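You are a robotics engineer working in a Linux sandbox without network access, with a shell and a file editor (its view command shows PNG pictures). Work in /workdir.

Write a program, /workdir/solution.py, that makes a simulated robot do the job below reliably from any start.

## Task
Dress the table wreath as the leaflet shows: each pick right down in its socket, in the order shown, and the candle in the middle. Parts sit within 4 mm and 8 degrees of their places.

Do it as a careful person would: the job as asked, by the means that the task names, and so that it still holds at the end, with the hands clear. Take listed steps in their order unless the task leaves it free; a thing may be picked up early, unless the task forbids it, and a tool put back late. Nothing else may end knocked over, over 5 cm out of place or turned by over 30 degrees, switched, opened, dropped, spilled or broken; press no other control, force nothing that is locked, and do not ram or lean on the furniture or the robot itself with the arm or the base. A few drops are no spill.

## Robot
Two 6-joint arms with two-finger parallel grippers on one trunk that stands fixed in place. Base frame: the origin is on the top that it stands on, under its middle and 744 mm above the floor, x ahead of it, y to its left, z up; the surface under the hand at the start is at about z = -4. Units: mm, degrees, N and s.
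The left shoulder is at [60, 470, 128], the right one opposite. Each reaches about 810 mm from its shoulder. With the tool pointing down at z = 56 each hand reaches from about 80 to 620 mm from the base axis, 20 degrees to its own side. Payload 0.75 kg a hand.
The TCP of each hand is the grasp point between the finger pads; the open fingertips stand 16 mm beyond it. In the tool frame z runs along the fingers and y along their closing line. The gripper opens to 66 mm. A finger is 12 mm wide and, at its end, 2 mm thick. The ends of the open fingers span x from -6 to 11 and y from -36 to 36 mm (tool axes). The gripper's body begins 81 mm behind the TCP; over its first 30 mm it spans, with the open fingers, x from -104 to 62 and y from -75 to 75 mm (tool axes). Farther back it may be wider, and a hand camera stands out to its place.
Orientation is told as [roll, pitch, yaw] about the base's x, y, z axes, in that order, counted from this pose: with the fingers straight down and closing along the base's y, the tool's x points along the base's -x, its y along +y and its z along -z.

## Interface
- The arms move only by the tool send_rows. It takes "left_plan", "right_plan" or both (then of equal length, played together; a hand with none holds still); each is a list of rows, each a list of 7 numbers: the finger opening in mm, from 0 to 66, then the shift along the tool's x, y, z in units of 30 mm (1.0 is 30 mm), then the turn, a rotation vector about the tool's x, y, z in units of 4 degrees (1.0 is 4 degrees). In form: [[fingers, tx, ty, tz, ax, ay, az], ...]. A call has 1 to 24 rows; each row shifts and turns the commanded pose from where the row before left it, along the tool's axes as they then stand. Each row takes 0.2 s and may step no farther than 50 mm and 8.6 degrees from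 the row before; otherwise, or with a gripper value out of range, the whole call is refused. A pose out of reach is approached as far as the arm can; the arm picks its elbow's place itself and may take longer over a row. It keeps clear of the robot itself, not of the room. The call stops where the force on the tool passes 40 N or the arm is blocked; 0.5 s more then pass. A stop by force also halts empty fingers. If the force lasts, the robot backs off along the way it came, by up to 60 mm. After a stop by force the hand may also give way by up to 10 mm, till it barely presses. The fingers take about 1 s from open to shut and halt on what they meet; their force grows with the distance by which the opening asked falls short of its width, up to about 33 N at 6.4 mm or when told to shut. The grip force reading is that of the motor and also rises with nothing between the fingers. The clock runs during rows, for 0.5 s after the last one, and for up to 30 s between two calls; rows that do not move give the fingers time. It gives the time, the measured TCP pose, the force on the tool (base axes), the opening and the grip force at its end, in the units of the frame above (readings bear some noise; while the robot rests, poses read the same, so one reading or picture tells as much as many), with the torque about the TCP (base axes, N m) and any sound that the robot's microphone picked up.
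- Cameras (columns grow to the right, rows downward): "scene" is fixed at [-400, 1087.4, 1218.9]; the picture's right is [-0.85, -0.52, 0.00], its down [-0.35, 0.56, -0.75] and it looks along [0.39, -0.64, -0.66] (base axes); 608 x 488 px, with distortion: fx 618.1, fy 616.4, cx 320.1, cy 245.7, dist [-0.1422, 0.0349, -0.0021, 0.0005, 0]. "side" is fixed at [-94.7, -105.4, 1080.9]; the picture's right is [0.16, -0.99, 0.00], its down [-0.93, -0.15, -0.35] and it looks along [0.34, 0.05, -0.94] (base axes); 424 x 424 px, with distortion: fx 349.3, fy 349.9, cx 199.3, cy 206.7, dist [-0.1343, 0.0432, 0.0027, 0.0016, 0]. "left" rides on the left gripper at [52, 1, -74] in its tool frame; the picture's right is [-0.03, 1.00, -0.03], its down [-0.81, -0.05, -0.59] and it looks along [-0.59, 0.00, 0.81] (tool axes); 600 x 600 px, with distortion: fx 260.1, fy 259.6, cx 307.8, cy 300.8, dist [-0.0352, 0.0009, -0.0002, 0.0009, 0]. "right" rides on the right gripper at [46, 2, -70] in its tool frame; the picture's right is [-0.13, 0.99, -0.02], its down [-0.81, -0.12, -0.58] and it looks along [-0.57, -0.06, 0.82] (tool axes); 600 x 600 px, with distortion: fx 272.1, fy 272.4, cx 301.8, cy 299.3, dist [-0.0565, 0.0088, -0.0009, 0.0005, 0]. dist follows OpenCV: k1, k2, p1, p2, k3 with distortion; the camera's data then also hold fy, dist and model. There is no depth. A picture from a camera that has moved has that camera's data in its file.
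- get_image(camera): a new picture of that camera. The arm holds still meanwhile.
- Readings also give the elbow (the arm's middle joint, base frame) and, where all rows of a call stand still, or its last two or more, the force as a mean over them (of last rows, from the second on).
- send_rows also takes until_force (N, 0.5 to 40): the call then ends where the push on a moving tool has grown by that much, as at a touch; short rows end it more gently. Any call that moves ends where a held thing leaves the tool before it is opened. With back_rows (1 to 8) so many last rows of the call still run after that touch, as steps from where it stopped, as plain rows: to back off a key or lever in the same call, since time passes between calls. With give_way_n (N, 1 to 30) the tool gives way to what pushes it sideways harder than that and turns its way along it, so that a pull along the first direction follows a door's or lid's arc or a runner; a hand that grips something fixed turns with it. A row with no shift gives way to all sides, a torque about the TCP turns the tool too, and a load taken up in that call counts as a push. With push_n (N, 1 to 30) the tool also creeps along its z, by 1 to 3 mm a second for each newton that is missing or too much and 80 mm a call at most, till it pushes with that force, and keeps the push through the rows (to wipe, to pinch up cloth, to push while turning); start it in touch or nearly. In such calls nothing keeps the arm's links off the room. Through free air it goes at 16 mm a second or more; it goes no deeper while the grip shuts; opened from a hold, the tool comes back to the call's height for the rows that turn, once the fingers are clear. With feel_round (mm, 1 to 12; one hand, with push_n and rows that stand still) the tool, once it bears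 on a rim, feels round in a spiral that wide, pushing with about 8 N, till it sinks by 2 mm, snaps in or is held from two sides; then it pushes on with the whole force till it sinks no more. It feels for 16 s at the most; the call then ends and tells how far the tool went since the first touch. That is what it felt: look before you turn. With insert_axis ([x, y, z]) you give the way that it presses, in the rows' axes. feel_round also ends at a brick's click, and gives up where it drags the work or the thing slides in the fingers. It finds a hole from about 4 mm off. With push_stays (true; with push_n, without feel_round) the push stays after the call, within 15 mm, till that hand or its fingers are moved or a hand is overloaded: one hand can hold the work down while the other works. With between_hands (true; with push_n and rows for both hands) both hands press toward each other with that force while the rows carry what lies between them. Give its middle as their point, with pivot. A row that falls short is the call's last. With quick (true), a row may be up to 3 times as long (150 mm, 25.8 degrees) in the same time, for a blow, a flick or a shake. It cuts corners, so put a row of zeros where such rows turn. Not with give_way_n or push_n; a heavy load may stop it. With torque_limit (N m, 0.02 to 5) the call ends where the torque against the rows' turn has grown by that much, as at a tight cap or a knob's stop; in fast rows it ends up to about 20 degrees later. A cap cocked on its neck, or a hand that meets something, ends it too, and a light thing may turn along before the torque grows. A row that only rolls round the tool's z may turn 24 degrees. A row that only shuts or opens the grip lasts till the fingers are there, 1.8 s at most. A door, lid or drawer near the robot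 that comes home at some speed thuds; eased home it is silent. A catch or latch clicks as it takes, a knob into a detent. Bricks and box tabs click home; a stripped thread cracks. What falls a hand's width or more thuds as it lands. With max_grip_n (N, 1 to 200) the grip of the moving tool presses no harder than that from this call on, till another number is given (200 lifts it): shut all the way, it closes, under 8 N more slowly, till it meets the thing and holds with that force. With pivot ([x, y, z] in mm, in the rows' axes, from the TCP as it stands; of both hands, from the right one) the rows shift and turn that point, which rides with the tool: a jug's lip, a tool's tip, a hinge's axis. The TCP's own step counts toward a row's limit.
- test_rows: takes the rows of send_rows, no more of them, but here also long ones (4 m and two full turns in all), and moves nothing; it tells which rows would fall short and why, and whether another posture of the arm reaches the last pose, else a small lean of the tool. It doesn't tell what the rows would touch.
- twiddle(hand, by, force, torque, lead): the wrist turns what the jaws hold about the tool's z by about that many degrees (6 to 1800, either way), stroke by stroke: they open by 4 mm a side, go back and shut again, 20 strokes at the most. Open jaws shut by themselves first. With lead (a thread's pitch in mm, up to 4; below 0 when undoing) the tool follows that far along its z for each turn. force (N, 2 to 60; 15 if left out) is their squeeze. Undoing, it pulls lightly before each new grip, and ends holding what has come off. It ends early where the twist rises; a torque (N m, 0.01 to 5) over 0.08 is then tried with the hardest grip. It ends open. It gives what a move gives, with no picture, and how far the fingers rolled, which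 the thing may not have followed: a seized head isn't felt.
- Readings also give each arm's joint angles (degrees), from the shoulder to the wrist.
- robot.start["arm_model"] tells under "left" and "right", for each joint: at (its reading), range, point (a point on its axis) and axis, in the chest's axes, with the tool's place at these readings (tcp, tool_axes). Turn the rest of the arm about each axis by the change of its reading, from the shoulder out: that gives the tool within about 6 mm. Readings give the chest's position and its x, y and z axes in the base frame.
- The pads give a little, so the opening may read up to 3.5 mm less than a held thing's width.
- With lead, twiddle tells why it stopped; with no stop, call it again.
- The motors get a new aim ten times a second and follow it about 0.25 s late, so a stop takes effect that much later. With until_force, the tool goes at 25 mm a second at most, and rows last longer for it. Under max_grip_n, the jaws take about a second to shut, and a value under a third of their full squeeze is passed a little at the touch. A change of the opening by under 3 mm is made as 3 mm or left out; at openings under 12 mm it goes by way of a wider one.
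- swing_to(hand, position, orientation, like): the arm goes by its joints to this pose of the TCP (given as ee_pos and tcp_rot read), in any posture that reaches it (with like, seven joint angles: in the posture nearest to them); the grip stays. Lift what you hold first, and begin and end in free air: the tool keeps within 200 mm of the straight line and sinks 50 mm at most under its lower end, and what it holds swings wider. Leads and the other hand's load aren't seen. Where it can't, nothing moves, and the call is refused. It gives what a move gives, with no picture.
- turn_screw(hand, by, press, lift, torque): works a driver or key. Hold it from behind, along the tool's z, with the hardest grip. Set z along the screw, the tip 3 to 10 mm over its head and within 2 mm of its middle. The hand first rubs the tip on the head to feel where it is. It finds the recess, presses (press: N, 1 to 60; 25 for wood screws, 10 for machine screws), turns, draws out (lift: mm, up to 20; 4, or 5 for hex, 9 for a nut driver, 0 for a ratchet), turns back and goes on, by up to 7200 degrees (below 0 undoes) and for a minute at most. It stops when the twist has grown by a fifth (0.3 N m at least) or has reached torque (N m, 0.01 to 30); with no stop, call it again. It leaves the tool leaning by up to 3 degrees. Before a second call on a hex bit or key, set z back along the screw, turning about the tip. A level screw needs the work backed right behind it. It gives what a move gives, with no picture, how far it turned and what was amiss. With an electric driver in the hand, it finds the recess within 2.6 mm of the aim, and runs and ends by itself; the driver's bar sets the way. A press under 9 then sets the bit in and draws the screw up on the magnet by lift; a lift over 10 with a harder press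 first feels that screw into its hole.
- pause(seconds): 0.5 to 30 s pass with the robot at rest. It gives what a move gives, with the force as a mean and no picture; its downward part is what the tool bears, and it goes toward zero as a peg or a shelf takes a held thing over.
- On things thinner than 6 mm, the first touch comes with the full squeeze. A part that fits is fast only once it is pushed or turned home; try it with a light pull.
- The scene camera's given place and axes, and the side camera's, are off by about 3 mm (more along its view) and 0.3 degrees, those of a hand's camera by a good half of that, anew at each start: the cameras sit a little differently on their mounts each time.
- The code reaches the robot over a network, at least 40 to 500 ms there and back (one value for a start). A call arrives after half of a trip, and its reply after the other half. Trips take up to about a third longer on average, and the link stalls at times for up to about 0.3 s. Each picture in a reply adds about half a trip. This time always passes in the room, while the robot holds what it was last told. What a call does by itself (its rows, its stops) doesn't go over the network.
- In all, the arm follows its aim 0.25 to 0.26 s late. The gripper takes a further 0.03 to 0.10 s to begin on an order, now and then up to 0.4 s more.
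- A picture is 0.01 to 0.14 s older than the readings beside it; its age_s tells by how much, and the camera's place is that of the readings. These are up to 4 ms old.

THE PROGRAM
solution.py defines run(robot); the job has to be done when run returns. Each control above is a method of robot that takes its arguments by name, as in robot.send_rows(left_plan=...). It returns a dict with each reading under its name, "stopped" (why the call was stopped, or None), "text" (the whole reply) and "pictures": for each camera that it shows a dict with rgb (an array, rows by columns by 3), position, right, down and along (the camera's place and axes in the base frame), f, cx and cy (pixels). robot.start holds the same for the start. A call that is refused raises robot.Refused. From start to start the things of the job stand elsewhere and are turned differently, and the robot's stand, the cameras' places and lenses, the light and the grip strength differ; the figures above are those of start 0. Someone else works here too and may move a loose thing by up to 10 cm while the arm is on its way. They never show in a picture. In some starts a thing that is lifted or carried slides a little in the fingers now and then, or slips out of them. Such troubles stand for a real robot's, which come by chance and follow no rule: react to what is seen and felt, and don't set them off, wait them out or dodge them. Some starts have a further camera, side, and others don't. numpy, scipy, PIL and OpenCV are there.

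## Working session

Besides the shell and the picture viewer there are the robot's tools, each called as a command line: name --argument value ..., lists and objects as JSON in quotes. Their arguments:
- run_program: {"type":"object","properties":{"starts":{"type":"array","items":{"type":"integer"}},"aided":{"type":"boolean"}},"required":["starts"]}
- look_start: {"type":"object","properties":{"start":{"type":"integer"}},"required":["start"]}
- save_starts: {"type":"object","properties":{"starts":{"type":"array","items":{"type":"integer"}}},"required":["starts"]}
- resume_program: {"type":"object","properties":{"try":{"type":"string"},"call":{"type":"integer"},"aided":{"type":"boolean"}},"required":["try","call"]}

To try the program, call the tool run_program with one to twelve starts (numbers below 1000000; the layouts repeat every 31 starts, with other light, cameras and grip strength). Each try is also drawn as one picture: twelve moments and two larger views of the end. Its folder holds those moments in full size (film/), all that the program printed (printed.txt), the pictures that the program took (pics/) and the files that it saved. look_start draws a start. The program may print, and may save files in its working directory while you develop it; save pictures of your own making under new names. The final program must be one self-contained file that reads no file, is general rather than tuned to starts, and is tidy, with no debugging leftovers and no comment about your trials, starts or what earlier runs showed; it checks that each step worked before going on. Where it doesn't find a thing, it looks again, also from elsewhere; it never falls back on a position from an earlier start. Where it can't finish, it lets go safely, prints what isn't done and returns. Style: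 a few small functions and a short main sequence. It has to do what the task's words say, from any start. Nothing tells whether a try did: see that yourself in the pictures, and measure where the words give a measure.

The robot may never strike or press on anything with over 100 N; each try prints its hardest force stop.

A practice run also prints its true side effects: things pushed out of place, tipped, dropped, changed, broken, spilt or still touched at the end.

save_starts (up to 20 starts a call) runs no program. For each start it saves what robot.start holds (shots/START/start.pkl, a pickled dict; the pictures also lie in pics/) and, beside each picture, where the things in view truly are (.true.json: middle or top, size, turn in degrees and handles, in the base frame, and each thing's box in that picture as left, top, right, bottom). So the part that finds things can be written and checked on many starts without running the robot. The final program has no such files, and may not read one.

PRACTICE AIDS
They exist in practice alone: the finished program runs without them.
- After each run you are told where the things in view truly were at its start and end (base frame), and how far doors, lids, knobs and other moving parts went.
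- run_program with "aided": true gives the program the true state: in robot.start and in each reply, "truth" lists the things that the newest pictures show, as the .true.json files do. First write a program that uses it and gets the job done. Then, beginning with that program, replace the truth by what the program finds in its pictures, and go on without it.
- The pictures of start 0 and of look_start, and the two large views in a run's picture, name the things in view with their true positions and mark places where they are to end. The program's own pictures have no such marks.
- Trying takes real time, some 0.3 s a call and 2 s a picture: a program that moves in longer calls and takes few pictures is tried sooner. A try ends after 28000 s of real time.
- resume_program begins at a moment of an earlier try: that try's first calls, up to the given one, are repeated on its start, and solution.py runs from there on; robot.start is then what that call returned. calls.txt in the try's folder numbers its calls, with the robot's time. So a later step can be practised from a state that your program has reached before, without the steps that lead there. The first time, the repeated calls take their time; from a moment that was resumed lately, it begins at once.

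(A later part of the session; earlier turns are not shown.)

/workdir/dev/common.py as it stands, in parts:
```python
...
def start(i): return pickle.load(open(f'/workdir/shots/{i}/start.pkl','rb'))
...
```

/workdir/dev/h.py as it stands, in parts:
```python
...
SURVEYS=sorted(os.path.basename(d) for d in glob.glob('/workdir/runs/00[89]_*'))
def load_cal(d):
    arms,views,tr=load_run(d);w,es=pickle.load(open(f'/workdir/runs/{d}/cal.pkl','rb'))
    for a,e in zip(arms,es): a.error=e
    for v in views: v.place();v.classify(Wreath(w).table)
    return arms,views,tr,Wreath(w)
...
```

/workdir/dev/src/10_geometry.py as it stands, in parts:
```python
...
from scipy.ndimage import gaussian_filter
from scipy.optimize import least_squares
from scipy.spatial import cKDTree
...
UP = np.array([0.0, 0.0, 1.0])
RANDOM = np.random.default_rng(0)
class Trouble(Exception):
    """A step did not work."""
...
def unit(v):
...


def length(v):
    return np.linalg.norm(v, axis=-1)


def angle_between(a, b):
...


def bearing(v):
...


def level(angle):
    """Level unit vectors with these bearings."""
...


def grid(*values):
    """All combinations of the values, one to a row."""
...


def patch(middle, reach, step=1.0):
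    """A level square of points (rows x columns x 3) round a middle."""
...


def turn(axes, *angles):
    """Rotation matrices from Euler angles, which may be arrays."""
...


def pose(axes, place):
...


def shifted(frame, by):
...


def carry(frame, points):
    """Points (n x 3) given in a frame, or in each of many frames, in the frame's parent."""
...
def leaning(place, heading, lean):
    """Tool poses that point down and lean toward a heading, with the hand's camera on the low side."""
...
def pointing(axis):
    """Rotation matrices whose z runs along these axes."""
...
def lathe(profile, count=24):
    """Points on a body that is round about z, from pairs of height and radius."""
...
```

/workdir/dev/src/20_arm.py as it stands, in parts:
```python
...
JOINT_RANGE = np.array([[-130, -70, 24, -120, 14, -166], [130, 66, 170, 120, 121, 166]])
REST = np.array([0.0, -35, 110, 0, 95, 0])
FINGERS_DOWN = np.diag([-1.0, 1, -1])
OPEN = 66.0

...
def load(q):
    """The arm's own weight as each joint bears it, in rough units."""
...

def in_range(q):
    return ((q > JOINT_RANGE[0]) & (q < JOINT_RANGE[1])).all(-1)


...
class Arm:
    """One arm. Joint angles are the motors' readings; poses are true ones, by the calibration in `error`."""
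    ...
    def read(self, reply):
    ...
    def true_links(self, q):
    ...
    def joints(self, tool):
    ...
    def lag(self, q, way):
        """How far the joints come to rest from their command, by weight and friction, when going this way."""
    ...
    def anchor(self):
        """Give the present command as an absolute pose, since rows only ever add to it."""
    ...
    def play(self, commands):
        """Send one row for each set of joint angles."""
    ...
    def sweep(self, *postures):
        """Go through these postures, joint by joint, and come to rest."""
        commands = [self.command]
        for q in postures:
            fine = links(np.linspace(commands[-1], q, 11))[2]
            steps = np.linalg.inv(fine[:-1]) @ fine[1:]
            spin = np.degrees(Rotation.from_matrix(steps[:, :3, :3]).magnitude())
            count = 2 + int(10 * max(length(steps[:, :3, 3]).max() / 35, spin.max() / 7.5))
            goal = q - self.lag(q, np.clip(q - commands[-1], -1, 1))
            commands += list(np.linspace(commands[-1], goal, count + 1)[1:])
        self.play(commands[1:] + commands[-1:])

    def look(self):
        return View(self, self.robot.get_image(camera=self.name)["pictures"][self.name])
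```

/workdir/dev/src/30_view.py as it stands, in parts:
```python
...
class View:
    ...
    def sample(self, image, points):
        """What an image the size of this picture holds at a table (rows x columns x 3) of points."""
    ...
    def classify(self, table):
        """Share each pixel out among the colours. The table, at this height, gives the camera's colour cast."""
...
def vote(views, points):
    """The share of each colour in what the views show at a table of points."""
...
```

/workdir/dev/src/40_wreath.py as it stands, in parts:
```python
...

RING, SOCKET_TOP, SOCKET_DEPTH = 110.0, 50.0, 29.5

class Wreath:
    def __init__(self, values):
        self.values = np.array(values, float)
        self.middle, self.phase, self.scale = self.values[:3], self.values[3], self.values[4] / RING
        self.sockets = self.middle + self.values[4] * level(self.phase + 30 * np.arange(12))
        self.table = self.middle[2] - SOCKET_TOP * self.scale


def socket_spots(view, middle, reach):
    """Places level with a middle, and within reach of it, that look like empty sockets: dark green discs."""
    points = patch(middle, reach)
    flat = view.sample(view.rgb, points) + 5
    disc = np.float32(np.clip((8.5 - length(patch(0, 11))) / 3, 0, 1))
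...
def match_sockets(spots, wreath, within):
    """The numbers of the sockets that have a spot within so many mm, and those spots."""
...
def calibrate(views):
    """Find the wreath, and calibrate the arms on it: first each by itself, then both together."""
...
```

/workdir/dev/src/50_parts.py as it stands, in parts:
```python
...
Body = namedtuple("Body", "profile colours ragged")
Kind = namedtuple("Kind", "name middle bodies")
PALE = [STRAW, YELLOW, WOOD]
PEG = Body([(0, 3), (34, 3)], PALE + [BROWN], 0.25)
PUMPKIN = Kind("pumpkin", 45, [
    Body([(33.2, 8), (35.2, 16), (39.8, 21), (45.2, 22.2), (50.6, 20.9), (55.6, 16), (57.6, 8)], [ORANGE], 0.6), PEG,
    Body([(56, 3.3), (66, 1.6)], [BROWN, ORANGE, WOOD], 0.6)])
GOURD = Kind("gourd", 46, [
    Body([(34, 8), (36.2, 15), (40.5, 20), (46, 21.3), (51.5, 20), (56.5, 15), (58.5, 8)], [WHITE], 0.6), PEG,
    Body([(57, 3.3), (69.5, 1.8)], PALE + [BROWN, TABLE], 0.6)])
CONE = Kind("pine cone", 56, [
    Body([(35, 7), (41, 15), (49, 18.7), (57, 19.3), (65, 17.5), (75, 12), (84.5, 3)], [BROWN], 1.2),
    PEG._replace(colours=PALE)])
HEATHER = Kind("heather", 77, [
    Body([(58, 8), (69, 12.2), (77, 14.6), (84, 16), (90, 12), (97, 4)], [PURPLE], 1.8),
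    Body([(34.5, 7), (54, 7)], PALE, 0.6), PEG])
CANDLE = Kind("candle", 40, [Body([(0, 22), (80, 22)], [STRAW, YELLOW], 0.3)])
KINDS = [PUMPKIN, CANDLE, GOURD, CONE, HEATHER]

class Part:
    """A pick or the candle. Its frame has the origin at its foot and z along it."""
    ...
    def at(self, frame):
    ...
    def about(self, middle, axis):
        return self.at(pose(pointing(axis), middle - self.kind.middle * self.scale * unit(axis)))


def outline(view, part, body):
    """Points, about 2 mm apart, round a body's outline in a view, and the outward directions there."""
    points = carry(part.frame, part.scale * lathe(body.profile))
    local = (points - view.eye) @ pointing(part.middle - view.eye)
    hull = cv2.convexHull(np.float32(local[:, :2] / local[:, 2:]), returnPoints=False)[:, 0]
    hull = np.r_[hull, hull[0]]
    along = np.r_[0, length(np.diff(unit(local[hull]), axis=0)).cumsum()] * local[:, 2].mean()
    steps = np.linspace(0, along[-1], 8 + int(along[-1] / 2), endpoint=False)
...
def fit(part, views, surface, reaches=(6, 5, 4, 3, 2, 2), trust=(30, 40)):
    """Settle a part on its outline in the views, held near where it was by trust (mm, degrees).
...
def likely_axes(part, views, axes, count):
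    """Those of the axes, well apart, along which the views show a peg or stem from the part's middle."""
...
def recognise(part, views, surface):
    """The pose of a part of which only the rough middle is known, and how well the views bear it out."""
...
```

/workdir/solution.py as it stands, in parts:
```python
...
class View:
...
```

View /workdir/dev/a.png

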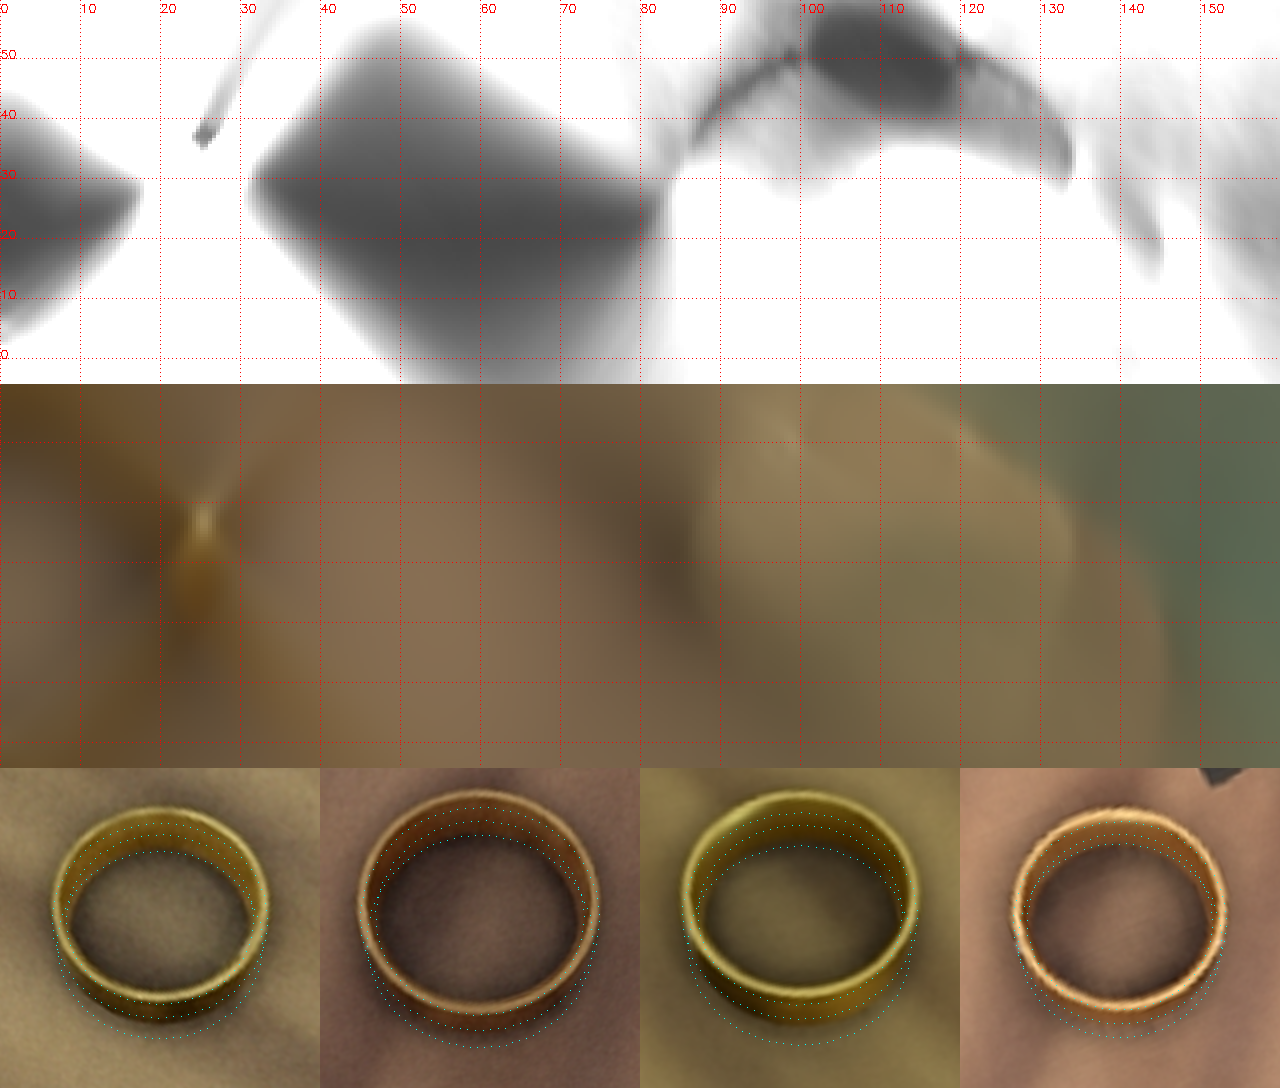

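```bash
cd /workdir && python3 - <<'E'
p='/workdir/dev/src/20_arm.py';s=open(p).read()
s=s.replace("OPEN = 66.0","OPEN = 62.0")
s=s.replace('''def in_range(q):
    return ((q > JOINT_RANGE[0]) & (q < JOINT_RANGE[1])).all(-1)
''','''def slack(q):
    """How far the joints are from the nearest end of their range."""
    return np.minimum(q - JOINT_RANGE[0], JOINT_RANGE[1] - q).min(-1)
''')
a=s.index("    def look(self)")
s=s[:a]+'''    def glide(self, tool, free=True):
        """Move the hand straight to a pose. In free air, learn from where the joints come to rest."""
        here = self.tool()
        shift, spin = (tool - here)[:3, 3], Rotation.from_matrix(tool[:3, :3] @ here[:3, :3].T).as_rotvec()
        shares = np.linspace(0, 1, 4 + int(max(length(shift) / 10, length(spin) * 20)))[:, None]
        path = self.joints(pose(Rotation.from_rotvec(shares * spin).as_matrix() @ here[:3, :3],
                                here[:3, 3] + shares * shift))
        pace = np.gradient(path, shares[:, 0], axis=0)
        ways = np.sign(pace) * (abs(pace) > [0.03, 0.04, 0.04, 0.1, 0.1, 0.2])
        self.play(path - self.lag(path, ways))
        GL.append((self.name, free, path[0], path[-1], self.q, self.command, self.trail.copy()))  #D
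        if free:
            self.trail += 0.6 * np.clip(self.q - path[-1], -0.5, 0.5) * [ways[-1] < 0, ways[-1] > 0]

    def settle(self, tool, point, within):
        """Glide to a pose, and again until a point that rides with the hand is within so many mm of its aim."""
        for _ in range(5):
            self.glide(tool)
            print("      settle", (self.tool() - tool)[:3] @ np.r_[point, 1])  #D
            if length((self.tool() - tool)[:3] @ np.r_[point, 1] * [1, 1, 0.35]) < within:
                break

    def grip(self, fingers, squeeze=200):
        self.fingers, self.squeeze = fingers, squeeze
        self.play([self.command] * 3)

    def look(self):
        return View(self, self.robot.get_image(camera=self.name)["pictures"][self.name])
'''
s=s.replace("        self.play(commands[1:] + commands[-1:])\n","        self.play(commands[1:] + commands[-1:])\n        self.trail *= 0.7\n")
open(p,'w').write(s)

p='/workdir/dev/src/40_wreath.py';s=open(p).read()
s=s.replace("RING, SOCKET_TOP, SOCKET_DEPTH = 110.0, 50.0, 29.5","""RING, SOCKET_TOP, CUP_TOP, BOARD = 110.0, 50.0, 37.0, 20.5
CUP = 12  # the sockets are places 0 to 11, counted anticlockwise""")
s=s.replace('''        self.table = self.middle[2] - SOCKET_TOP * self.scale
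''','''        self.table = self.middle[2] - SOCKET_TOP * self.scale
        self.mouths = np.vstack([self.sockets, self.middle - (SOCKET_TOP - CUP_TOP) * self.scale * UP])
        self.seats = self.mouths * [1, 1, 0] + (self.table + BOARD * self.scale) * UP

    def moved(self, shift, angle):
        return Wreath(self.values + np.r_[shift[:2], 0, angle, 0])
''')
s+='''

def face_front(wreath, views):
    """The wreath with its first socket on the right, where the board's grain runs out."""
    points = patch(wreath.seats[CUP], 75, 2)
    board = abs(length(points - wreath.seats[CUP]) - 55) < 15
    grain = 0
    for view in views:
        if view.sample(view.clear, points).min() > 0.9:
            along_x, along_y = np.gradient(gaussian_filter(np.log(view.sample(view.rgb, points).sum(-1)), 1.5))
            grain += ((along_x + 1j * along_y)[board] ** 2).sum()
    right = np.angle(grain, deg=True) / 2 - 90
    print("grain", right)  #D
    return wreath.moved([0, 0], 30 * round((right - wreath.phase) / 30))


def follow(wreath, view, within):
    """The wreath as a view has it, going by the empty sockets in sight and most by the nearest."""
    numbers, spots = match_sockets(socket_spots(view, wreath.middle, 140 + within), wreath, within)
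    if len(numbers) == 0:
        raise Trouble("the wreath is not where it was")
    weights = (100 / length(spots - view.eye)) ** 6
    spokes, gaps = wreath.sockets[numbers] - wreath.middle, spots - wreath.sockets[numbers]
    spoke, gap = np.average(spokes, 0, weights), np.average(gaps, 0, weights)
    angle = weights @ np.cross(spokes - spoke, gaps - gap)[:, 2] / (weights @ length(spokes - spoke) ** 2 + 30)
    print("      follow", numbers, gap, round(np.degrees(angle), 2), length(gaps - gap - angle * np.cross(UP, spokes - spoke)))  #D
    return wreath.moved(gap - angle * np.cross(UP, spoke), np.degrees(angle))


def refind(wreath, views):
    """The wreath as new views have it, when it may have been moved and be partly dressed."""
    ground = patch(wreath.middle - 10 * UP, 300, 3)
    ring = np.float32(abs(length(patch(0, 150, 3)) - RING * wreath.scale) < 22)
    shares = vote(views, ground)
    score = cv2.filter2D(shares[..., STRAW] - shares[..., TABLE], -1, ring, borderType=cv2.BORDER_CONSTANT)
    wreath = wreath.moved(ground[np.unravel_index(score.argmax(), score.shape)] - wreath.middle, 0)
    spokes = np.vstack([socket_spots(view, wreath.middle, 145) for view in views]) - wreath.middle
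    spokes = spokes[abs(length(spokes) - RING * wreath.scale) < 8]
    turned = np.angle(np.exp(12j * np.radians(bearing(spokes) - wreath.phase)).sum(), deg=True) / 12
    return wreath.moved([0, 0], turned)
'''
open(p,'w').write(s)

p='/workdir/dev/src/50_parts.py';s=open(p).read()
s=s.replace('"name middle bodies"','"name middle squeeze lying bodies"')
s=s.replace('"pumpkin", 45,','"pumpkin", 45, 14, 63,').replace('"gourd", 46,','"gourd", 46, 10, 65,').replace('"pine cone", 56,','"pine cone", 56, 16, 76,').replace('"heather", 77,','"heather", 77, 14, 80,').replace('"candle", 40,','"candle", 40, 16, 0,')
s=s.replace("KINDS = [PUMPKIN, CANDLE, GOURD, CONE, HEATHER]","""
# The leaflet: the order of the work, and what goes in each socket and in the cup.
KINDS = [PUMPKIN, CANDLE, GOURD, CONE, HEATHER]
PATTERN = [PUMPKIN, CONE, GOURD, HEATHER] * 3 + [CANDLE]""")
s=s.replace('''unit(axis)))


def outline''','''unit(axis)))

    def cloud(self, count=24):
        """Points all over the part."""
        rings = [(z, np.interp(z, *np.transpose(body.profile)) + 2 * body.ragged) for body in self.kind.bodies
                 for z in np.linspace(body.profile[0][0], body.profile[-1][0], count // 2)]
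        return carry(self.frame, self.scale * lathe(rings, count))


def outline''')
open(p,'w').write(s)
E
cat > dev/src/60_scene.py <<'E'


# ---------------------------------------------------------------- the scene

CELL = 5
HOLDER = np.array([206, 136, 27])
WREATH_PROFILE = [(27, CUP_TOP), (28, BOARD), (84, BOARD), (86, 38), (98, SOCKET_TOP), (122, SOCKET_TOP), (134, 38),
                  (136, BOARD), (145, BOARD), (146, 0)]
# Where the left hand looks from (x, y, z, heading, lean); the right hand mirrors it.
SURVEY = np.array([(300, 370, 330, -90, 0), (420, 380, 280, -40, 0), (380, 260, 310, 0, 8), (320, 280, 300, 70, 0),
                   (170, 220, 330, 10, 0), (250, 80, 220, -20, 18), (300, 50, 230, -65, 0), (370, 90, 220, -135, 18),
                   (290, 160, 300, -90, 0), (140, 210, 290, -175, 0), (30, 220, 290, -80, 0)])


def best_boxes(score, ground, size, bearings, count):
    """Frames of the boxes of this size that hold the most score, with the least round them."""
    cells = patch(0, CELL * (max(size) // 8 + 4), CELL)
    fits = []
    for angle in bearings:
        beyond = (abs(cells @ turn("z", angle))[..., :2] - np.divide(size, 2)).max(-1)
        box, rim = beyond < 0, abs(beyond - 8) < 8
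        fits.append(cv2.filter2D(score, -1, box / box.sum() - 0.6 * rim / rim.sum(), borderType=cv2.BORDER_CONSTANT))
    fits, frames = np.array(fits), []
    for _ in range(count):
        k, i, j = np.unravel_index(fits.argmax(), fits.shape)
        frames.append(pose(turn("z", bearings[k]), ground[i, j]))
        fits[:, length(ground - ground[i, j]) < max(size)] = -1
    return frames


class Scene:
    """What stands where on the table."""

    def __init__(self, wreath, views):
        self.wreath, self.scale, self.table = wreath, wreath.scale, wreath.table
        ground = patch(np.array([320, 0, self.table]), 640, CELL)[36:-36]
        low, high = vote(views, ground), vote(views, ground + HOLDER[2] * self.scale * UP)
        green = np.uint8(gaussian_filter(low[..., TABLE], 2) > 0.6)
        top = cv2.fillConvexPoly(green, cv2.convexHull(cv2.findNonZero(green)), 1)
        away = length((ground - wreath.middle)[..., :2]) > 150 * self.scale
        paper = (low[..., WHITE] + 0.7 * low[..., PALE].sum(-1) - low[..., TABLE]) * top
        paper[ground[..., 0] < wreath.middle[0] + 50] = -1
        leaflet, = best_boxes(paper * away, ground, (70, 420), np.arange(-30, 31, 2), 1)
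        wall = ground[(cv2.dilate(top, None) > top) & (ground[..., 0] > leaflet[0, 3])]
        self.fixtures = fixtures(leaflet, wall, {view.arm for view in views})
        behind = (ground - leaflet[:3, 3]) @ leaflet[:3, :3]
        top = (cv2.erode(top, np.ones((7, 7))) > 0) & ((behind[..., 0] < -40) | (abs(behind[..., 1]) > 215))
        wood = (1 - high[..., TABLE] - high[..., GREY] + high[..., WOOD]) * top * away
        self.holders = best_boxes(wood, ground, HOLDER[:2] * self.scale, np.arange(0, 180, 3), 2)
        self.parts = search(views, self, ground, top)
        self.bare = ground[cv2.erode(np.uint8(gaussian_filter(low[..., TABLE], 1) > 0.6), np.ones((11, 11))) > 0]

    def surface(self, points):
        """The height of the table, holder or wreath under these points."""
        radius = length((points - self.wreath.middle)[..., :2]) / self.scale
        height = np.interp(radius, *np.transpose(WREATH_PROFILE))
        for holder in self.holders:
            inside = (abs((points - holder[:3, 3]) @ holder[:3, :2]) < HOLDER[:2] * self.scale / 2 + 2).all(-1)
            height = np.where(inside, HOLDER[2], height)
        return self.table + height * self.scale

    def obstacles(self, but=None):
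        """A search tree of points on everything that stands on the table, but for one part."""
        ground = patch(self.wreath.middle * [1, 1, 0], 560, 4).reshape(-1, 3)
        ground[:, 2] = self.surface(ground)
        return cKDTree(np.vstack([ground[ground[:, 2] > self.table + 1], self.fixtures]
                                 + [part.cloud() for part in self.parts if part is not but]))

    def place_of(self, part):
        """The number of the place in which a part sits as the leaflet shows, or None."""
        gaps = length(self.wreath.seats + part.kind.middle * self.scale * UP - part.middle)
        number = gaps.argmin()
        sunk = abs(part.foot[2] - self.wreath.seats[number, 2]) < 4.5
        return number if PATTERN[number] is part.kind and gaps[number] < 14 and sunk and part.axis[2] > 0.94 else None

    def empty(self, kind):
        taken = [self.place_of(part) for part in self.parts]
        return [number for number, wanted in enumerate(PATTERN) if wanted is kind and number not in taken]

    def loose(self, kind):
        return [part for part in self.parts if part.kind is kind and self.place_of(part) is None]


def fixtures(leaflet, wall, arms):
    """Points on the leaflet, the wall, the robot's mast and the arms' bases."""
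    tent = grid(np.arange(-100, 101, 4), np.arange(-235, 236, 10), [0])
    tent += [65, 0, 290] - 2.9 * abs(tent[:, :1]) * UP
    mast = lathe([(z, np.interp(z, [35, 40, 95, 110], [54, 40, 40, 26])) for z in range(0, 700, 10)])
    base = np.vstack([lathe([(z, 66 if z < 85 else 58) for z in range(10, 170, 10)]),
                      grid(np.arange(-190, 103, 8), np.arange(-100, 101, 8), [10])])
    return np.vstack([carry(leaflet, tent), mast] + [wall[::3] + z * UP for z in range(0, 600, 20)]
                     + [base + arm.shoulder * [1, 1, 0] for arm in arms])


def search(views, scene, ground, allowed):
    """The parts that the views show over the allowed ground."""
    places = ground + np.arange(12, 112, CELL)[:, None, None, None] * UP
    shares = np.array([vote(views, layer) for layer in places])
    allowed = allowed & (places[..., 2] > scene.surface(ground) + 8)
    parts = []
    for kind in KINDS:
        share = shares[..., kind.bodies[0].colours].sum(-1) ** 3
        width = 2.4 if kind is CANDLE else 1.6
        score = (gaussian_filter(share, width) - gaussian_filter(share, (width, 5, 5))) * allowed
        found = []
        while len(found) < 7 and sum(plain > 0.55 for _, plain in found) < PATTERN.count(kind):
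            place = places[np.unravel_index(score.argmax(), score.shape)]
            if kind is CANDLE and not found:
                place = scene.wreath.seats[CUP] + kind.middle * scene.scale * UP
            part, plain = recognise(Part(kind, scene.scale, np.eye(4)).about(place, UP), views, scene.surface)
            score[length((places - place) * [1, 1, 0.6]) < 32] = 0
            twin = any(length(part.middle - other.middle) < 28 and known > plain - 0.1 for other, known in found)
            found.append((part, 0 if twin else plain))
        found.sort(key=lambda result: -result[1])
        print("  found", kind.name, [(p.middle.round().tolist(), int(angle_between(p.axis, UP)), round(float(b), 2)) for p, b in found if b > 0.28])  #D
        parts += [part for part, plain in found[:PATTERN.count(kind)] if plain > 0.33]
    return parts


def survey(arms, wreath):
    """Look the table over with both hands. The first time, when no wreath is known, calibrate them too."""
    views = []
    for arm in arms:
        jitter = RANDOM.uniform(-1, 1, SURVEY.shape) * [20, 20, 0, 12, 0] * (wreath is not None)
        for x, y, z, heading, lean in (SURVEY + jitter) * [1, arm.side, 1, arm.side, 1]:
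            arm.sweep(np.clip(arm.joints(leaning((x, y, z), heading, lean)), *JOINT_RANGE))
            views.append(arm.look())
        arm.sweep(REST)
    known = wreath or calibrate(views)
    for view in views:
        view.place()
        view.classify(known.table)
    return Scene(refind(known, views) if wreath else face_front(known, views), views)
E
cat > dev/src/70_plan.py <<'E'


# ---------------------------------------------------------------- planning

Move = namedtuple("Move", "cost arm part grip place rests")
SPINS = np.arange(0, 360, 15)
LEANS = np.array([24, 31, 38, 46, 54, 62])  # of the hand against the part, at which the camera sees the peg
ALL_LEANS = np.arange(-150, 151, 15)
DEPTH = 17  # how far a peg is put in before it is let go
NEVER = 1e6


def hand_balls():
    """Balls (x, y, z, radius) that fill the open hand; the large ones include a margin."""
    balls = [(50, 0, -80, 20), (35, 0, -102, 22), (-10, 0, -118, 34), (-92, 0, -117, 37), (-62, 0, -117, 34),
             (0, 0, -160, 42), (0, 0, -205, 46)] + [(x, y, -89, 19) for x in (-19, 1) for y in range(-66, 67, 22)]
    for z in (15, 10, 3, -6, -17, -30, -46, -64):
        thick, low, high = (np.interp(z, FINGER[:, 0], column) for column in FINGER.T[1:])
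        balls += [(x, side * (OPEN + thick) / 2, z, 0.58 * thick) for side in (1, -1)
                  for x in np.linspace(low + thick / 2, high - thick / 2, 3 if z > 0 else 2)]
    return np.array(balls, float)


HAND_BALLS = hand_balls()


def along_tool(tool, by):
    return shifted(tool, by * tool[..., :3, 2])


def gaps(arm, q, scene, obstacles, balls=HAND_BALLS):
    """The room round each ball of the hand and forearm, for many postures."""
    elbow, wrist, tool = arm.true_links(q)
    centres = np.concatenate([carry(tool, balls[:, :3]), np.linspace(elbow, wrist, 6, axis=-2)], -2)
    room = np.minimum(obstacles.query(centres, eps=0.03, distance_upper_bound=70)[0], centres[..., 2] - scene.table)
    return room - np.r_[balls[:, 3], [44] * 6]


def awkwardness(arm, stages, scene, obstacles):
    """How cramped it is for the arm to take each of many tool poses through some stages; NEVER if it can't."""
    postures = arm.joints(np.reshape(stages, (len(stages), -1, 4, 4)))
    spare, swing = slack(postures).min(0), np.ptp(postures, axis=0).max(-1)
    cost = np.where((spare > 0) & (swing < 45), 4 * np.exp(-abs(spare) / 7) + swing / 20, NEVER)
    for q in postures:
        if (fine := cost < NEVER).any():
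            room = gaps(arm, q[fine], scene, obstacles)
            cost[fine] += np.where(room.min(-1) > 0.5, 1.5 * np.exp(-abs(room) / 3).sum(-1), NEVER)
    return cost.reshape(np.shape(stages)[1:-2])


def grips(part, leans):
    """Tool poses in a part's frame (styles x spins), and what each style costs."""
    lean, back = grid(leans, [1, 6]).T[..., None]
    height = (62 if part.kind is CANDLE else part.kind.middle) * part.scale
    return along_tool(leaning(height * UP, SPINS, lean), -back[..., None]), abs(lean - 29) / 8 + back / 3


def taking_cost(arm, tools, scene, obstacles):
    stages = [along_tool(tools, -back) for back in (0, 15, 35, 60)] + [shifted(tools, up * UP) for up in (20, 50)]
    return awkwardness(arm, stages, scene, obstacles)


def leaving_poses(frames, grip):
    """Tool poses (frames x spins) that hold a part, with a grip, in each of its frames."""
    return frames[..., None, :, :] @ pose(turn("z", SPINS), [0, 0, 0]) @ grip


def release_frames(scene, places):
    return pose(np.eye(3), scene.wreath.seats[places] + np.where(np.equal(places, CUP), 3, 12)[..., None] * UP)


def options(arms, scene, parts, frames, leans):
    """For each part and each frame to leave it in: the cheapest cost, and the arm and grip that have it."""
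    best = {(i, j): (NEVER, None, None) for i in range(len(parts)) for j in range(len(frames))}
    styles, fuss = grips(parts[0], leans)
    for i, part in enumerate(parts):
        obstacles = scene.obstacles(but=part)
        for arm in arms:
            taking = taking_cost(arm, part.frame @ styles, scene, obstacles) + fuss
            for style, costs in zip(styles, taking):
                if costs.min() < max(best[i, j][0] for j in range(len(frames))):
                    grip = style[costs.argmin()]
                    leaving = taking_cost(arm, leaving_poses(frames, grip), scene, obstacles).min(-1)
                    for j, cost in enumerate(leaving + costs.min()):
                        best[i, j] = min(best[i, j], (cost, arm, grip), key=lambda option: option[0])
    return best


def resting_frames(scene, part, count):
    """Ways to lay a part down on bare table, well away from everything."""
    spots = scene.bare[(abs(scene.bare[:, :2] - [270, 0]) < [190, 420]).all(-1)]
    room = np.minimum(scene.obstacles(but=part).query(spots + 20 * UP)[0], 90)
    spots = spots[RANDOM.choice(len(spots), count, p=room ** 8 / (room ** 8).sum())]
    tilts = part.kind.lying * RANDOM.choice([1, 1, 1.15, 1.3], count)
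    parts = [part.about(spot, axis) for spot, axis in zip(spots, turn("ZY", RANDOM.uniform(0, 360, count), tilts)[..., 2])]
    return np.array([shifted(laid.frame, (scene.table + 1 - laid.cloud()[:, 2].min()) * UP) for laid in parts])


def plan(arms, scene, kind):
    """The next move for a kind of part: to its place, or else to where it can be gripped afresh."""
    parts, places = scene.loose(kind), scene.empty(kind)
    if not parts:
        raise Trouble(f"no loose {kind.name} is seen")
    goals = release_frames(scene, places)
    best = options(arms, scene, parts, goals, LEANS)
    costs = np.reshape([min(option[0], NEVER) for option in best.values()], (len(parts), -1))
    print("  costs", np.minimum(costs, 999).round(1).tolist())  #D
    i, j = min(zip(*linear_sum_assignment(costs)), key=lambda pair: costs[pair])
    if costs[i, j] < NEVER:
        return Move(costs[i, j], best[i, j][1], parts[i], best[i, j][2], places[j], None)
    for part in parts * 3:
        rests = resting_frames(scene, part, 40)
        moves = []
        for (_, k), (cost, arm, grip) in options(arms, scene, [part], rests, ALL_LEANS).items():
            if cost < NEVER and len(moves) < 6:
                cost += min(option[0] for option in options(arms, scene, [part.at(rests[k])], goals, LEANS).values())
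                if cost < NEVER:
                    moves.append(Move(cost - 20 * rests[k, 2, 2], arm, part, grip, None, rests[[k]]))
        if moves:
            return min(moves, key=lambda move: move.cost)
    raise Trouble(f"there is no way to take a {kind.name} to its place")


def travel(arm, goal, scene, held=None):
    """Swing the arm to a posture, by a way that keeps it and what it holds clear of everything."""
    balls = HAND_BALLS if held is None else np.vstack([HAND_BALLS, np.insert(held.cloud(6), 3, 4, axis=1)])
    obstacles = scene.obstacles()
    wanted = min(gaps(arm, np.array([arm.q, goal]), scene, obstacles, balls).min() - 2, 20)
    routes = []
    for attempt in range(120):
        raised = [arm.q, goal] - np.array([0, 8, 1, 0, 0, 0]) * min(attempt, 3)
        stops = raised + RANDOM.normal(size=(2, 6)) * np.clip(attempt - 3, 0, 40) / 2
        stops = [arm.q, *np.clip(stops, *JOINT_RANGE), goal] if attempt else [arm.q, goal]
        path = np.vstack([np.linspace(a, b, 2 + int(abs(b - a).max() / 2)) for a, b in zip(stops, stops[1:])])
        clear = gaps(arm, path, scene, obstacles, balls).min(-1)
        far = np.minimum(abs(path - arm.q).max(-1), abs(path - goal).max(-1))
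        routes.append(((clear - np.minimum(wanted + far, 25)).min(), stops[1:]))
        if routes[-1][0] > 0:
            break
    spare, stops = max(routes, key=lambda route: route[0])
    if attempt > 3: print("      route", attempt, round(spare, 1), round(wanted, 1))  #D
    if spare < -12:
        raise Trouble("the way is not clear")
    arm.sweep(*stops)
E
cat > dev/src/80_skills.py <<'E'


# ---------------------------------------------------------------- handling

def look(arm, scene):
    return arm.look().classify(scene.table)


def side_look(arm, scene, part, tool):
    """A close picture of a part from another side than a tool pose will see it from."""
    heading, lean, back = grid(SPINS, [0, 15, 30], [90, 130, 180]).T
    tools = along_tool(leaning(part.middle, heading, lean), -back[:, None])
    apart = angle_between((tools @ arm.eye())[:, :3, 3] - part.middle, (tool @ arm.eye())[:3, 3] - part.middle)
    cost = awkwardness(arm, [tools, shifted(tools, -20 * UP)], scene, scene.obstacles())
    travel(arm, arm.joints(tools[np.argmin(cost + abs(apart - 50) / 5 + back / 40)]), scene)
    return look(arm, scene)


def regrip(arm, scene, part, move):
    """The best tool pose for taking a part as it is now seen, near the one that was planned."""
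    planned, obstacles = move.part.frame @ move.grip, scene.obstacles(but=part)
    lean = np.copysign(angle_between(move.grip[:3, 2], -UP), -move.grip[2, 0])
    styles, fuss = grips(part, [lean])
    tools = (part.frame @ styles).reshape(-1, 4, 4)
    change = np.degrees(Rotation.from_matrix(tools[:, :3, :3] @ planned[:3, :3].T).magnitude())
    cost = (taking_cost(arm, part.frame @ styles, scene, obstacles) + fuss).ravel() + change / 10
    return tools[cost.argmin()] if cost.min() < NEVER and change[cost.argmin()] < 35 else None


def take(scene, move):
    """Look closely at a part, grip it and lift it. Returns it in the tool frame, or None to plan anew."""
    arm, part, tool = move.arm, move.part, move.part.frame @ move.grip
    views = [side_look(arm, scene, part, along_tool(tool, -60))]
    travel(arm, arm.joints(along_tool(tool, -60)), scene)
    views.append(look(arm, scene))
    part, plain = recognise(part, views, scene.surface)
    print("    close", part.middle - move.part.middle, part.axis, round(plain, 2), check(part, scene))  #D
    if plain < 0.4:
        raise Trouble(f"the {part.kind.name} is not where it was")
    scene.parts[scene.parts.index(move.part)] = part
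    tool = regrip(arm, scene, part, move)
    if tool is None:
        return None
    arm.glide(along_tool(tool, -55))
    arm.glide(along_tool(tool, -30))
    arm.settle(tool, [0, 0, 0], 1.0)
    view = look(arm, scene)
    seen, plain = fit(part, [view], scene.surface, trust=(2, 3))
    print("    at", (seen.middle - part.middle) @ tool[:3, :3], round(plain.mean(), 2))  #D
    if plain.mean() < 0.3:
        raise Trouble(f"the {part.kind.name} is no longer there")
    if length(seen.middle - part.middle) > 1.5:
        arm.settle(shifted(tool, seen.middle - part.middle), [0, 0, 0], 1.0)
    arm.grip(0, part.kind.squeeze)
    print("    gripped", arm.opening / scene.scale)  #D
    if arm.opening < 20:
        raise Trouble(f"the {part.kind.name} was missed")
    scene.parts.remove(part)
    held = seen.at(np.linalg.inv(arm.tool()) @ seen.frame)
    arm.glide(shifted(arm.tool(), 50 * UP), free=False)
    return held.about(held.middle * [1, 0, 1], held.axis)


def measure(view, scene, held, spread):
    """How a part really sits in the hand, if within so many degrees of how it was, and how plain that is."""
    part = held.at(view.tool @ held.frame)
    starts = [part]
    if spread:
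        part = fit(part, [view], scene.surface, (6, 4, 3), (2, 2))[0]
        axes = unit(part.axis + RANDOM.uniform(-1, 1, (1500, 3)) * np.radians(spread))
        starts += [part.about(part.middle, axis) for axis in likely_axes(part, [view], axes, 1)]
    part, plain = max((fit(start, [view], scene.surface, (4, 3, 2, 1.5, 1.2, 1.2), (1.5, 6)) for start in starts),
                      key=lambda result: (result[1] - 0.25).sum())
    now = part.at(np.linalg.inv(view.tool) @ part.frame)
    print("      held", now.middle, now.foot, "moved", now.foot - held.foot, round(plain.mean(), 2), check(part, scene)); dump(view, part)  #D
    return now, plain.mean()


def inspect(arm, scene, held, toward):
    """Hold a part with bare table behind its foot, on the way to a posture, and measure it."""
    q = np.clip((arm.q + toward) / 2 + RANDOM.normal(size=(6000, 6)) * [25, 20, 25, 25, 25, 50], *JOINT_RANGE)
    tools = arm.tool(q)
    eye, foot = (tools @ arm.eye())[:, :3, 3], (tools @ held.frame)[:, :3, 3]
    ray = unit(foot - eye)
    behind = foot + ray * (scene.table - foot[:, 2:]) / np.minimum(ray[:, 2:], -0.01)
    good = (cKDTree(scene.bare).query(behind)[0] < CELL) & (abs(foot[:, 2] - scene.table - 130) < 60) & (slack(q) > 3)
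    good &= (ray[:, 2] < -0.6) & ((tools @ held.frame)[:, 2, 2] > 0.5)
    q, obstacles = q[good], scene.obstacles()
    sight = obstacles.query(np.linspace(foot[good], behind[good], 10))[0].min(0)
    room = gaps(arm, q, scene, obstacles).min(-1)
    score = np.minimum(sight, 55) + 3 * np.minimum(room, 25) - length(q - toward) / 8 - length(q - arm.q) / 10
    travel(arm, q[score.argmax()], scene, held)
    held, plain = measure(look(arm, scene), scene, held, 25)
    if plain < 0.3:
        raise Trouble(f"the {held.kind.name} is not seen in the hand")
    return held


def leaving_pose(arm, scene, held, frames):
    tools = leaving_poses(frames, np.linalg.inv(held.frame)).reshape(-1, 4, 4)
    cost = taking_cost(arm, tools, scene, scene.obstacles())
    if cost.min() >= NEVER:
        raise Trouble(f"the {held.kind.name} sits badly in the hand")
    return tools[cost.argmin()]


def upright(tool, held, foot):
    """The tool pose nearest to this one that has the held part upright, with its foot there."""
    axes = pointing(tool[:3, :3] @ held.axis).T @ tool[:3, :3]
    return pose(axes, foot - axes @ held.foot)


def lower(arm, tool, held, depths):
    """Go down from a pose by these steps. Returns the depth at which the part was held up, or None."""
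    for depth in depths:
        arm.glide(shifted(tool, -depth * UP), free=False)
        reached = (tool - arm.tool())[2] @ np.r_[held.foot, 1]
        print("      lower", depth, (arm.tool() - tool)[:3] @ np.r_[held.foot, 1], arm.force)  #D
        if reached < depth - 2.4:
            return reached
    return None


def insert(arm, scene, held, place, tool):
    """Put the foot of a held part into its socket or the cup. Where it lands on the rim, look and aim again."""
    travel(arm, arm.joints(upright(tool, held, scene.wreath.mouths[place] + 32 * UP)), scene, held)
    low = 0
    for attempt in range(8):
        arm.glide(upright(tool, held, scene.wreath.mouths[place] + 18 * UP))
        view = look(arm, scene)
        held, plain = measure(view, scene, held, 0)
        scene.wreath = follow(scene.wreath, view, 15)
        mouth = scene.wreath.mouths[place]
        mouth = mouth + (mouth - view.eye) * low / (view.eye - mouth)[2]
        aim = upright(tool, held, mouth + 0.3 * attempt * level(137.0 * attempt))
        arm.settle(shifted(aim, 3 * UP), held.foot, 0.5)
        dump(look(arm, scene), held.at(arm.tool() @ held.frame), mouth)  #D
        stop = lower(arm, aim, held, (1.5, 4, 6.5))
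        if stop is None:
            now, plain = measure(look(arm, scene), scene, held, 0)
            if length(now.middle - held.middle) < 3:
                lower(arm, aim, held, [(mouth - release_frames(scene, place)[:3, 3])[2]])
                return held
        else:
            dump(look(arm, scene), held.at(arm.tool() @ held.frame), mouth)  #D
            low = np.clip(low + stop - 0.5, -4, 4)
        arm.glide(shifted(arm.tool(), 14 * UP), free=False)
    raise Trouble(f"the {held.kind.name} does not go in")


def let_go(arm, scene, part):
    """Open the hand, draw it back and note where the part has come to rest."""
    arm.grip(OPEN)
    arm.glide(along_tool(arm.tool(), -55), free=False)
    seen, plain = fit(part, [look(arm, scene)], scene.surface, trust=(2, 6))
    print("    left", seen.middle - part.middle, seen.axis, round(plain.mean(), 2), check(seen, scene))  #D
    scene.parts.append(seen)
    if plain.mean() < 0.3:
        raise Trouble(f"the {part.kind.name} did not stay where it was put")
    return seen


def carry_out(scene, move):
    arm, held = move.arm, take(scene, move)
    if held is None:
        return
    if move.place is None:
        tool = leaving_pose(arm, scene, held, move.rests)
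        travel(arm, arm.joints(shifted(tool, 45 * UP)), scene, held)
        arm.glide(shifted(tool, 10 * UP))
        arm.glide(tool, free=False)
        let_go(arm, scene, held.at(tool @ held.frame))
        return
    goal = release_frames(scene, [move.place])
    held = inspect(arm, scene, held, arm.joints(leaving_pose(arm, scene, held, goal)))
    insert(arm, scene, held, move.place, leaving_pose(arm, scene, held, goal))
    if scene.place_of(let_go(arm, scene, held.at(pose(np.eye(3), scene.wreath.seats[move.place])))) is None:
        raise Trouble(f"the {held.kind.name} is not right down in its place")
E
cat > dev/src/90_main.py <<'E'


# ---------------------------------------------------------------- the job

def park(arm, scene):
    if abs(arm.q - REST).max() > 5:
        travel(arm, REST, scene) if scene else arm.sweep(REST)
        arm.anchor()


def run(robot):
    arms = [Arm(robot, name) for name in ("left", "right")]
    for arm in arms:
        arm.anchor()
        arm.sweep(REST)
    scene = survey(arms, None)
    for _ in range(25):
        try:
            kind = next((kind for kind in KINDS if scene.empty(kind)), None)
            if kind is None:
                break
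            move = plan(arms, scene, kind)
            print(f"MOVE {kind.name} {move.arm.name} -> {move.place} lean {angle_between(move.grip[:3, 2], -UP):.0f} call {len(REC.log)}")  #D
            for arm in arms:
                if arm is not move.arm:
                    park(arm, scene)
            carry_out(scene, move)
        except Trouble as trouble:
            print("TROUBLE", trouble, len(REC.log))
            TR.append(1)
            if len(TR) > 2: return
            for arm in arms:
                if abs(arm.q - REST).max() > 5:
                    arm.grip(OPEN)
                    arm.glide(along_tool(arm.tool(), -50), free=False)
                    park(arm, scene)
            scene = survey(arms, scene.wreath)
    for arm in arms:
        park(arm, scene)
    scene = survey(arms, scene.wreath)
    print("END", [scene.empty(kind) for kind in KINDS])
E
sed -i 's/from scipy.optimize import least_squares/from scipy.optimize import least_squares, linear_sum_assignment/' dev/src/10_geometry.py
cat > dev/recorder.py <<'E'


import pickle as _pickle, time as _time, traceback as _tb, sys as _sys, builtins as _b
np.set_printoptions(precision=1, suppress=True, linewidth=190)
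GL, TR, DUMPS, _OUT, _M = [], [], [], [], []
_HALF={'pu':33,'go':34.5,'pi':41.5,'he':47.5,'ca':40}
def print(*a):
    line = ' '.join(str(x) for x in a); _OUT.append(line)
    if line.startswith(('TROUBLE', 'END', 'Not', 'Done')): _b.print(line)
def check(part, scene):
    tr = REC.truth
    if not tr: return ''
    if not _M:
        T = [t for t in REC.start['truth'] if 'wreath' in t['name']][0]; W = scene.wreath
        R = turn('z', (W.phase - T['yaw'] + 15) % 30 - 15); _M.append(pose(R, W.middle - R @ np.r_[T['centre'][:2], T['foot_top_z'][1]]))
    mid = part.foot + part.axis * part.scale * _HALF[part.kind.name[:2]]
    c = [(carry(_M[0], np.array([t['centre']]))[0] - mid, t['tilt']) for t in tr if part.kind.name in t['name']]
    if not c: return 'truth: none'
    d, t = min(c, key=lambda x: length(x[0]))
    return f'truth {d} tilt {t} mine {angle_between(part.axis, UP):.0f}'
def dump(view, part, mouth=None):
    DUMPS.append((REC.pics - 1, KINDS.index(part.kind), part.scale, part.frame, mouth, view.arm.error)); _OUT[-1] += f' pic{REC.pics - 1}'
class _Recorder:
    def __init__(s, robot):
        s._r = robot; s.start = robot.start; s.Refused = robot.Refused; s.log = [('start', {}, s._strip(robot.start))]; s.pics = 0; s.truth = robot.start.get('truth')
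    def _strip(s, o):
        o = dict(o); o['pictures'] = {c: {k: v for k, v in p.items() if k != 'rgb'} for c, p in o.get('pictures', {}).items()}; return o
    def __getattr__(s, name):
        def call(**kw):
            try: o = getattr(s._r, name)(**kw)
            except s.Refused as e:
                s.log.append((name, kw, str(e))); raise
            if name == 'get_image': s.pics += 1; s.truth = o.get('truth')
            s.log.append((name, kw, s._strip(o))); return o
        return call
_run = run
def run(robot):
    global REC
    REC = _Recorder(robot); t0 = _time.time()
    try: _run(REC)
    finally:
        _pickle.dump(REC.log, open('log.pkl', 'wb')); _pickle.dump((GL, DUMPS), open('dbg.pkl', 'wb'))
        open('out.txt', 'w').write('\n'.join(_OUT) + f'\nwall {_time.time()-t0:.0f} cpu {_time.process_time():.0f}\n')
E
cat > dev/build.sh <<'E'
#!/bin/sh
cd /workdir
if [ "$1" = final ]; then cat dev/src/*.py | grep -v '#D$' > solution.py; else cat dev/src/*.py dev/recorder.py > solution.py; fi
python3 -c "import ast;ast.parse(open('/workdir/solution.py').read())" && wc -l solution.py
E
chmod +x dev/build.sh; dev/build.sh
cat > dev/t10.py <<'E'
exec(open('/workdir/dev/h.py').read())
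import builtins
for d in (sys.argv[1:] or SURVEYS):
    arms,views,tr,W=load_cal(d)
    f=f'/workdir/runs/{d}/scene.pkl'
    print=lambda *a:None
    W=face_front(W,views)
    if os.path.exists(f):
        sc=pickle.load(open(f,'rb'))
        for p in sc.parts: p.kind=[k for k in KINDS if k.name==p.kind.name][0]
    else: sc=Scene(W,views);pickle.dump(sc,open(f,'wb'))
    s=f'{d} yaw {(W.phase-tr[0]["yaw"]+180)%360-180:.0f} refind {(refind(W.moved([30,20],5),views).values-W.values).round(1)} n{len(sc.parts)}';t0=time.time()
    for _ in range(20):
        kind=next((k for k in KINDS if sc.empty(k)),None)
        if kind is None: break
        try: m=plan(arms,sc,kind)
        except Trouble as e: s+=' FAIL '+str(e);break
        s+=f' | {kind.name[:2]} {m.arm.name[0]}{m.place} l{angle_between(m.grip[:3,2],-UP):.0f} c{m.cost:.0f}'
        sc.parts.remove(m.part);sc.parts.append(m.part.at(m.rests[0] if m.place is None else pose(np.eye(3),sc.wreath.seats[m.place])))
    builtins.print(s,'t%.0f'%(time.time()-t0))
E
(python3 dev/t10.py 008_start0 008_start1 008_start2 008_start3 009_start5 009_start7 > /tmp/a.txt 2>&1 & python3 dev/t10.py 009_start8 009_start12 009_start15 009_start20 009_start23 009_start27 > /tmp/b.txt 2>&1; wait); cat /tmp/a.txt /tmp/b.txt
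```

```text
1150 solution.py
008_start0 yaw 1 refind [ 0. -1.  0.  0.  0.] n12 | pu l4 l31 c2 | pu r0 l31 c3 | pu l8 l31 c3 | ca l12 l31 c2 | go r2 l31 c2 | go r6 l31 c2 | go r10 l31 c3 | pi l5 l31 c2 | pi lNone l90 c13 | pi l1 l46 c5 FAIL no loose pine cone is seen t6
008_start1 yaw -1 refind [ 0.  -1.   0.  -0.1  0. ] n13 | pu r0 l31 c2 | pu l4 l31 c3 | pu r8 l31 c4 | ca l12 l31 c1 | go l10 l31 c2 | go l6 l31 c2 | go l2 l31 c2 | pi l5 l31 c1 | pi r1 l31 c2 | pi r9 l38 c5 | he r7 l31 c1 | he r11 l31 c2 | he lNone l150 c29 | he l3 l46 c7 t8
008_start2 yaw 1 refind [-0. -1.  0.  0.  0.] n13 | pu r0 l31 c2 | pu l4 l31 c3 | pu r8 l24 c4 | ca l12 l31 c2 | go r2 l31 c2 | go l10 l31 c2 | go l6 l31 c2 | pi l5 l31 c2 | pi r9 l31 c2 | pi r1 l31 c2 | he r3 l31 c2 | he r7 l31 c2 | he l11 l31 c2 t8
008_start3 yaw -1 refind [0.  2.  0.  0.1 0. ] n13 | pu r8 l31 c2 | pu r4 l31 c3 | pu r0 l31 c3 | ca r12 l31 c2 | go l10 l31 c2 | go l6 l31 c3 | go l2 l31 c4 | pi l9 l31 c2 | pi r1 l38 c5 FAIL there is no way to take a pine cone to its place t7
009_start5 yaw -0 refind [ 0.  -1.   0.  -0.1  0. ] n13 | pu l8 l31 c2 | pu l4 l31 c2 | pu r0 l31 c3 | ca r12 l31 c2 | go r2 l31 c1 | go l10 l31 c2 | go l6 l24 c3 | pi r1 l31 c2 | pi l5 l31 c2 | pi r9 l31 c6 | he l7 l31 c1 | he r3 l31 c1 | he r11 l31 c2 t8
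009_start7 yaw 180 refind [ 0. -1.  0.  0.  0.] n13 | pu l8 l31 c2 | pu r0 l31 c3 | pu l4 l31 c3 | ca r12 l31 c2 | go l10 l31 c2 | go r2 l31 c2 | go l6 l31 c3 | pi l5 l31 c2 | pi r1 l31 c2 | pi r9 l31 c2 | he l11 l31 c1 | he r3 l31 c1 | he r7 l31 c2 t7
009_start8 yaw 1 refind [ 0. -1.  0.  0.  0.] n13 | pu r0 l31 c2 | pu l4 l31 c2 | pu l8 l31 c3 | ca r12 l31 c2 | go r2 l31 c2 | go r10 l31 c2 | go r6 l31 c2 | pi l9 l31 c2 | pi l5 l31 c2 | pi l1 l31 c3 | he r7 l31 c2 | he r3 l31 c4 | he lNone l120 c22 | he l11 l38 c4 t9
009_start12 yaw -1 refind [-3. -1.  0. -0.  0.] n13 | pu l8 l31 c2 | pu l4 l31 c3 | pu r0 l24 c4 | ca r12 l31 c2 | go r10 l31 c2 | go r2 l31 c2 | go l6 l31 c4 | pi l9 l31 c1 | pi l5 l31 c1 | pi r1 l38 c6 | he r11 l31 c2 | he r7 l31 c2 | he lNone l60 c21 | he l3 l46 c6 t10
009_start15 yaw 1 refind [0.  2.  0.  0.1 0. ] n13 | pu r8 l31 c2 | pu r0 l31 c2 | pu l4 l31 c3 | ca r12 l31 c2 | go r2 l31 c2 | go l6 l31 c2 | go l10 l31 c2 | pi l9 l31 c2 | pi r1 l31 c4 | pi l5 l31 c7 | he r11 l31 c2 | he r3 l46 c7 | he l7 l62 c9 t9
009_start20 yaw 0 refind [ 0. -1.  0. -0.  0.] n13 | pu r0 l31 c2 | pu l4 l31 c2 | pu r8 l31 c2 | ca l12 l31 c2 | go r2 l31 c2 | go l6 l31 c2 | go r10 l31 c2 | pi l5 l31 c2 | pi l9 l31 c2 | pi r1 l31 c2 | he l7 l31 c2 | he r3 l31 c2 | he r11 l31 c2 t8
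009_start23 yaw 1 refind [ 0. -1.  0. -0.  0.] n12 | pu r0 l31 c2 | pu l8 l31 c2 | pu l4 l31 c3 | ca r12 l31 c2 | go l10 l31 c2 | go l6 l31 c3 FAIL no loose gourd is seen t3
009_start27 yaw -1 refind [ 0. -1.  0. -0.  0.] n13 | pu l4 l31 c3 | pu r8 l24 c3 | pu rNone l105 c12 | pu r0 l46 c4 | ca r12 l31 c2 | go r2 l31 c1 | go l6 l31 c2 | go l10 l31 c4 | pi l5 l31 c2 | pi l9 l31 c2 | pi r1 l38 c7 | he r11 l31 c2 | he rNone l45 c18 | he r7 l38 c6 | he lNone l105 c19 | he l3 l38 c6 t12
```

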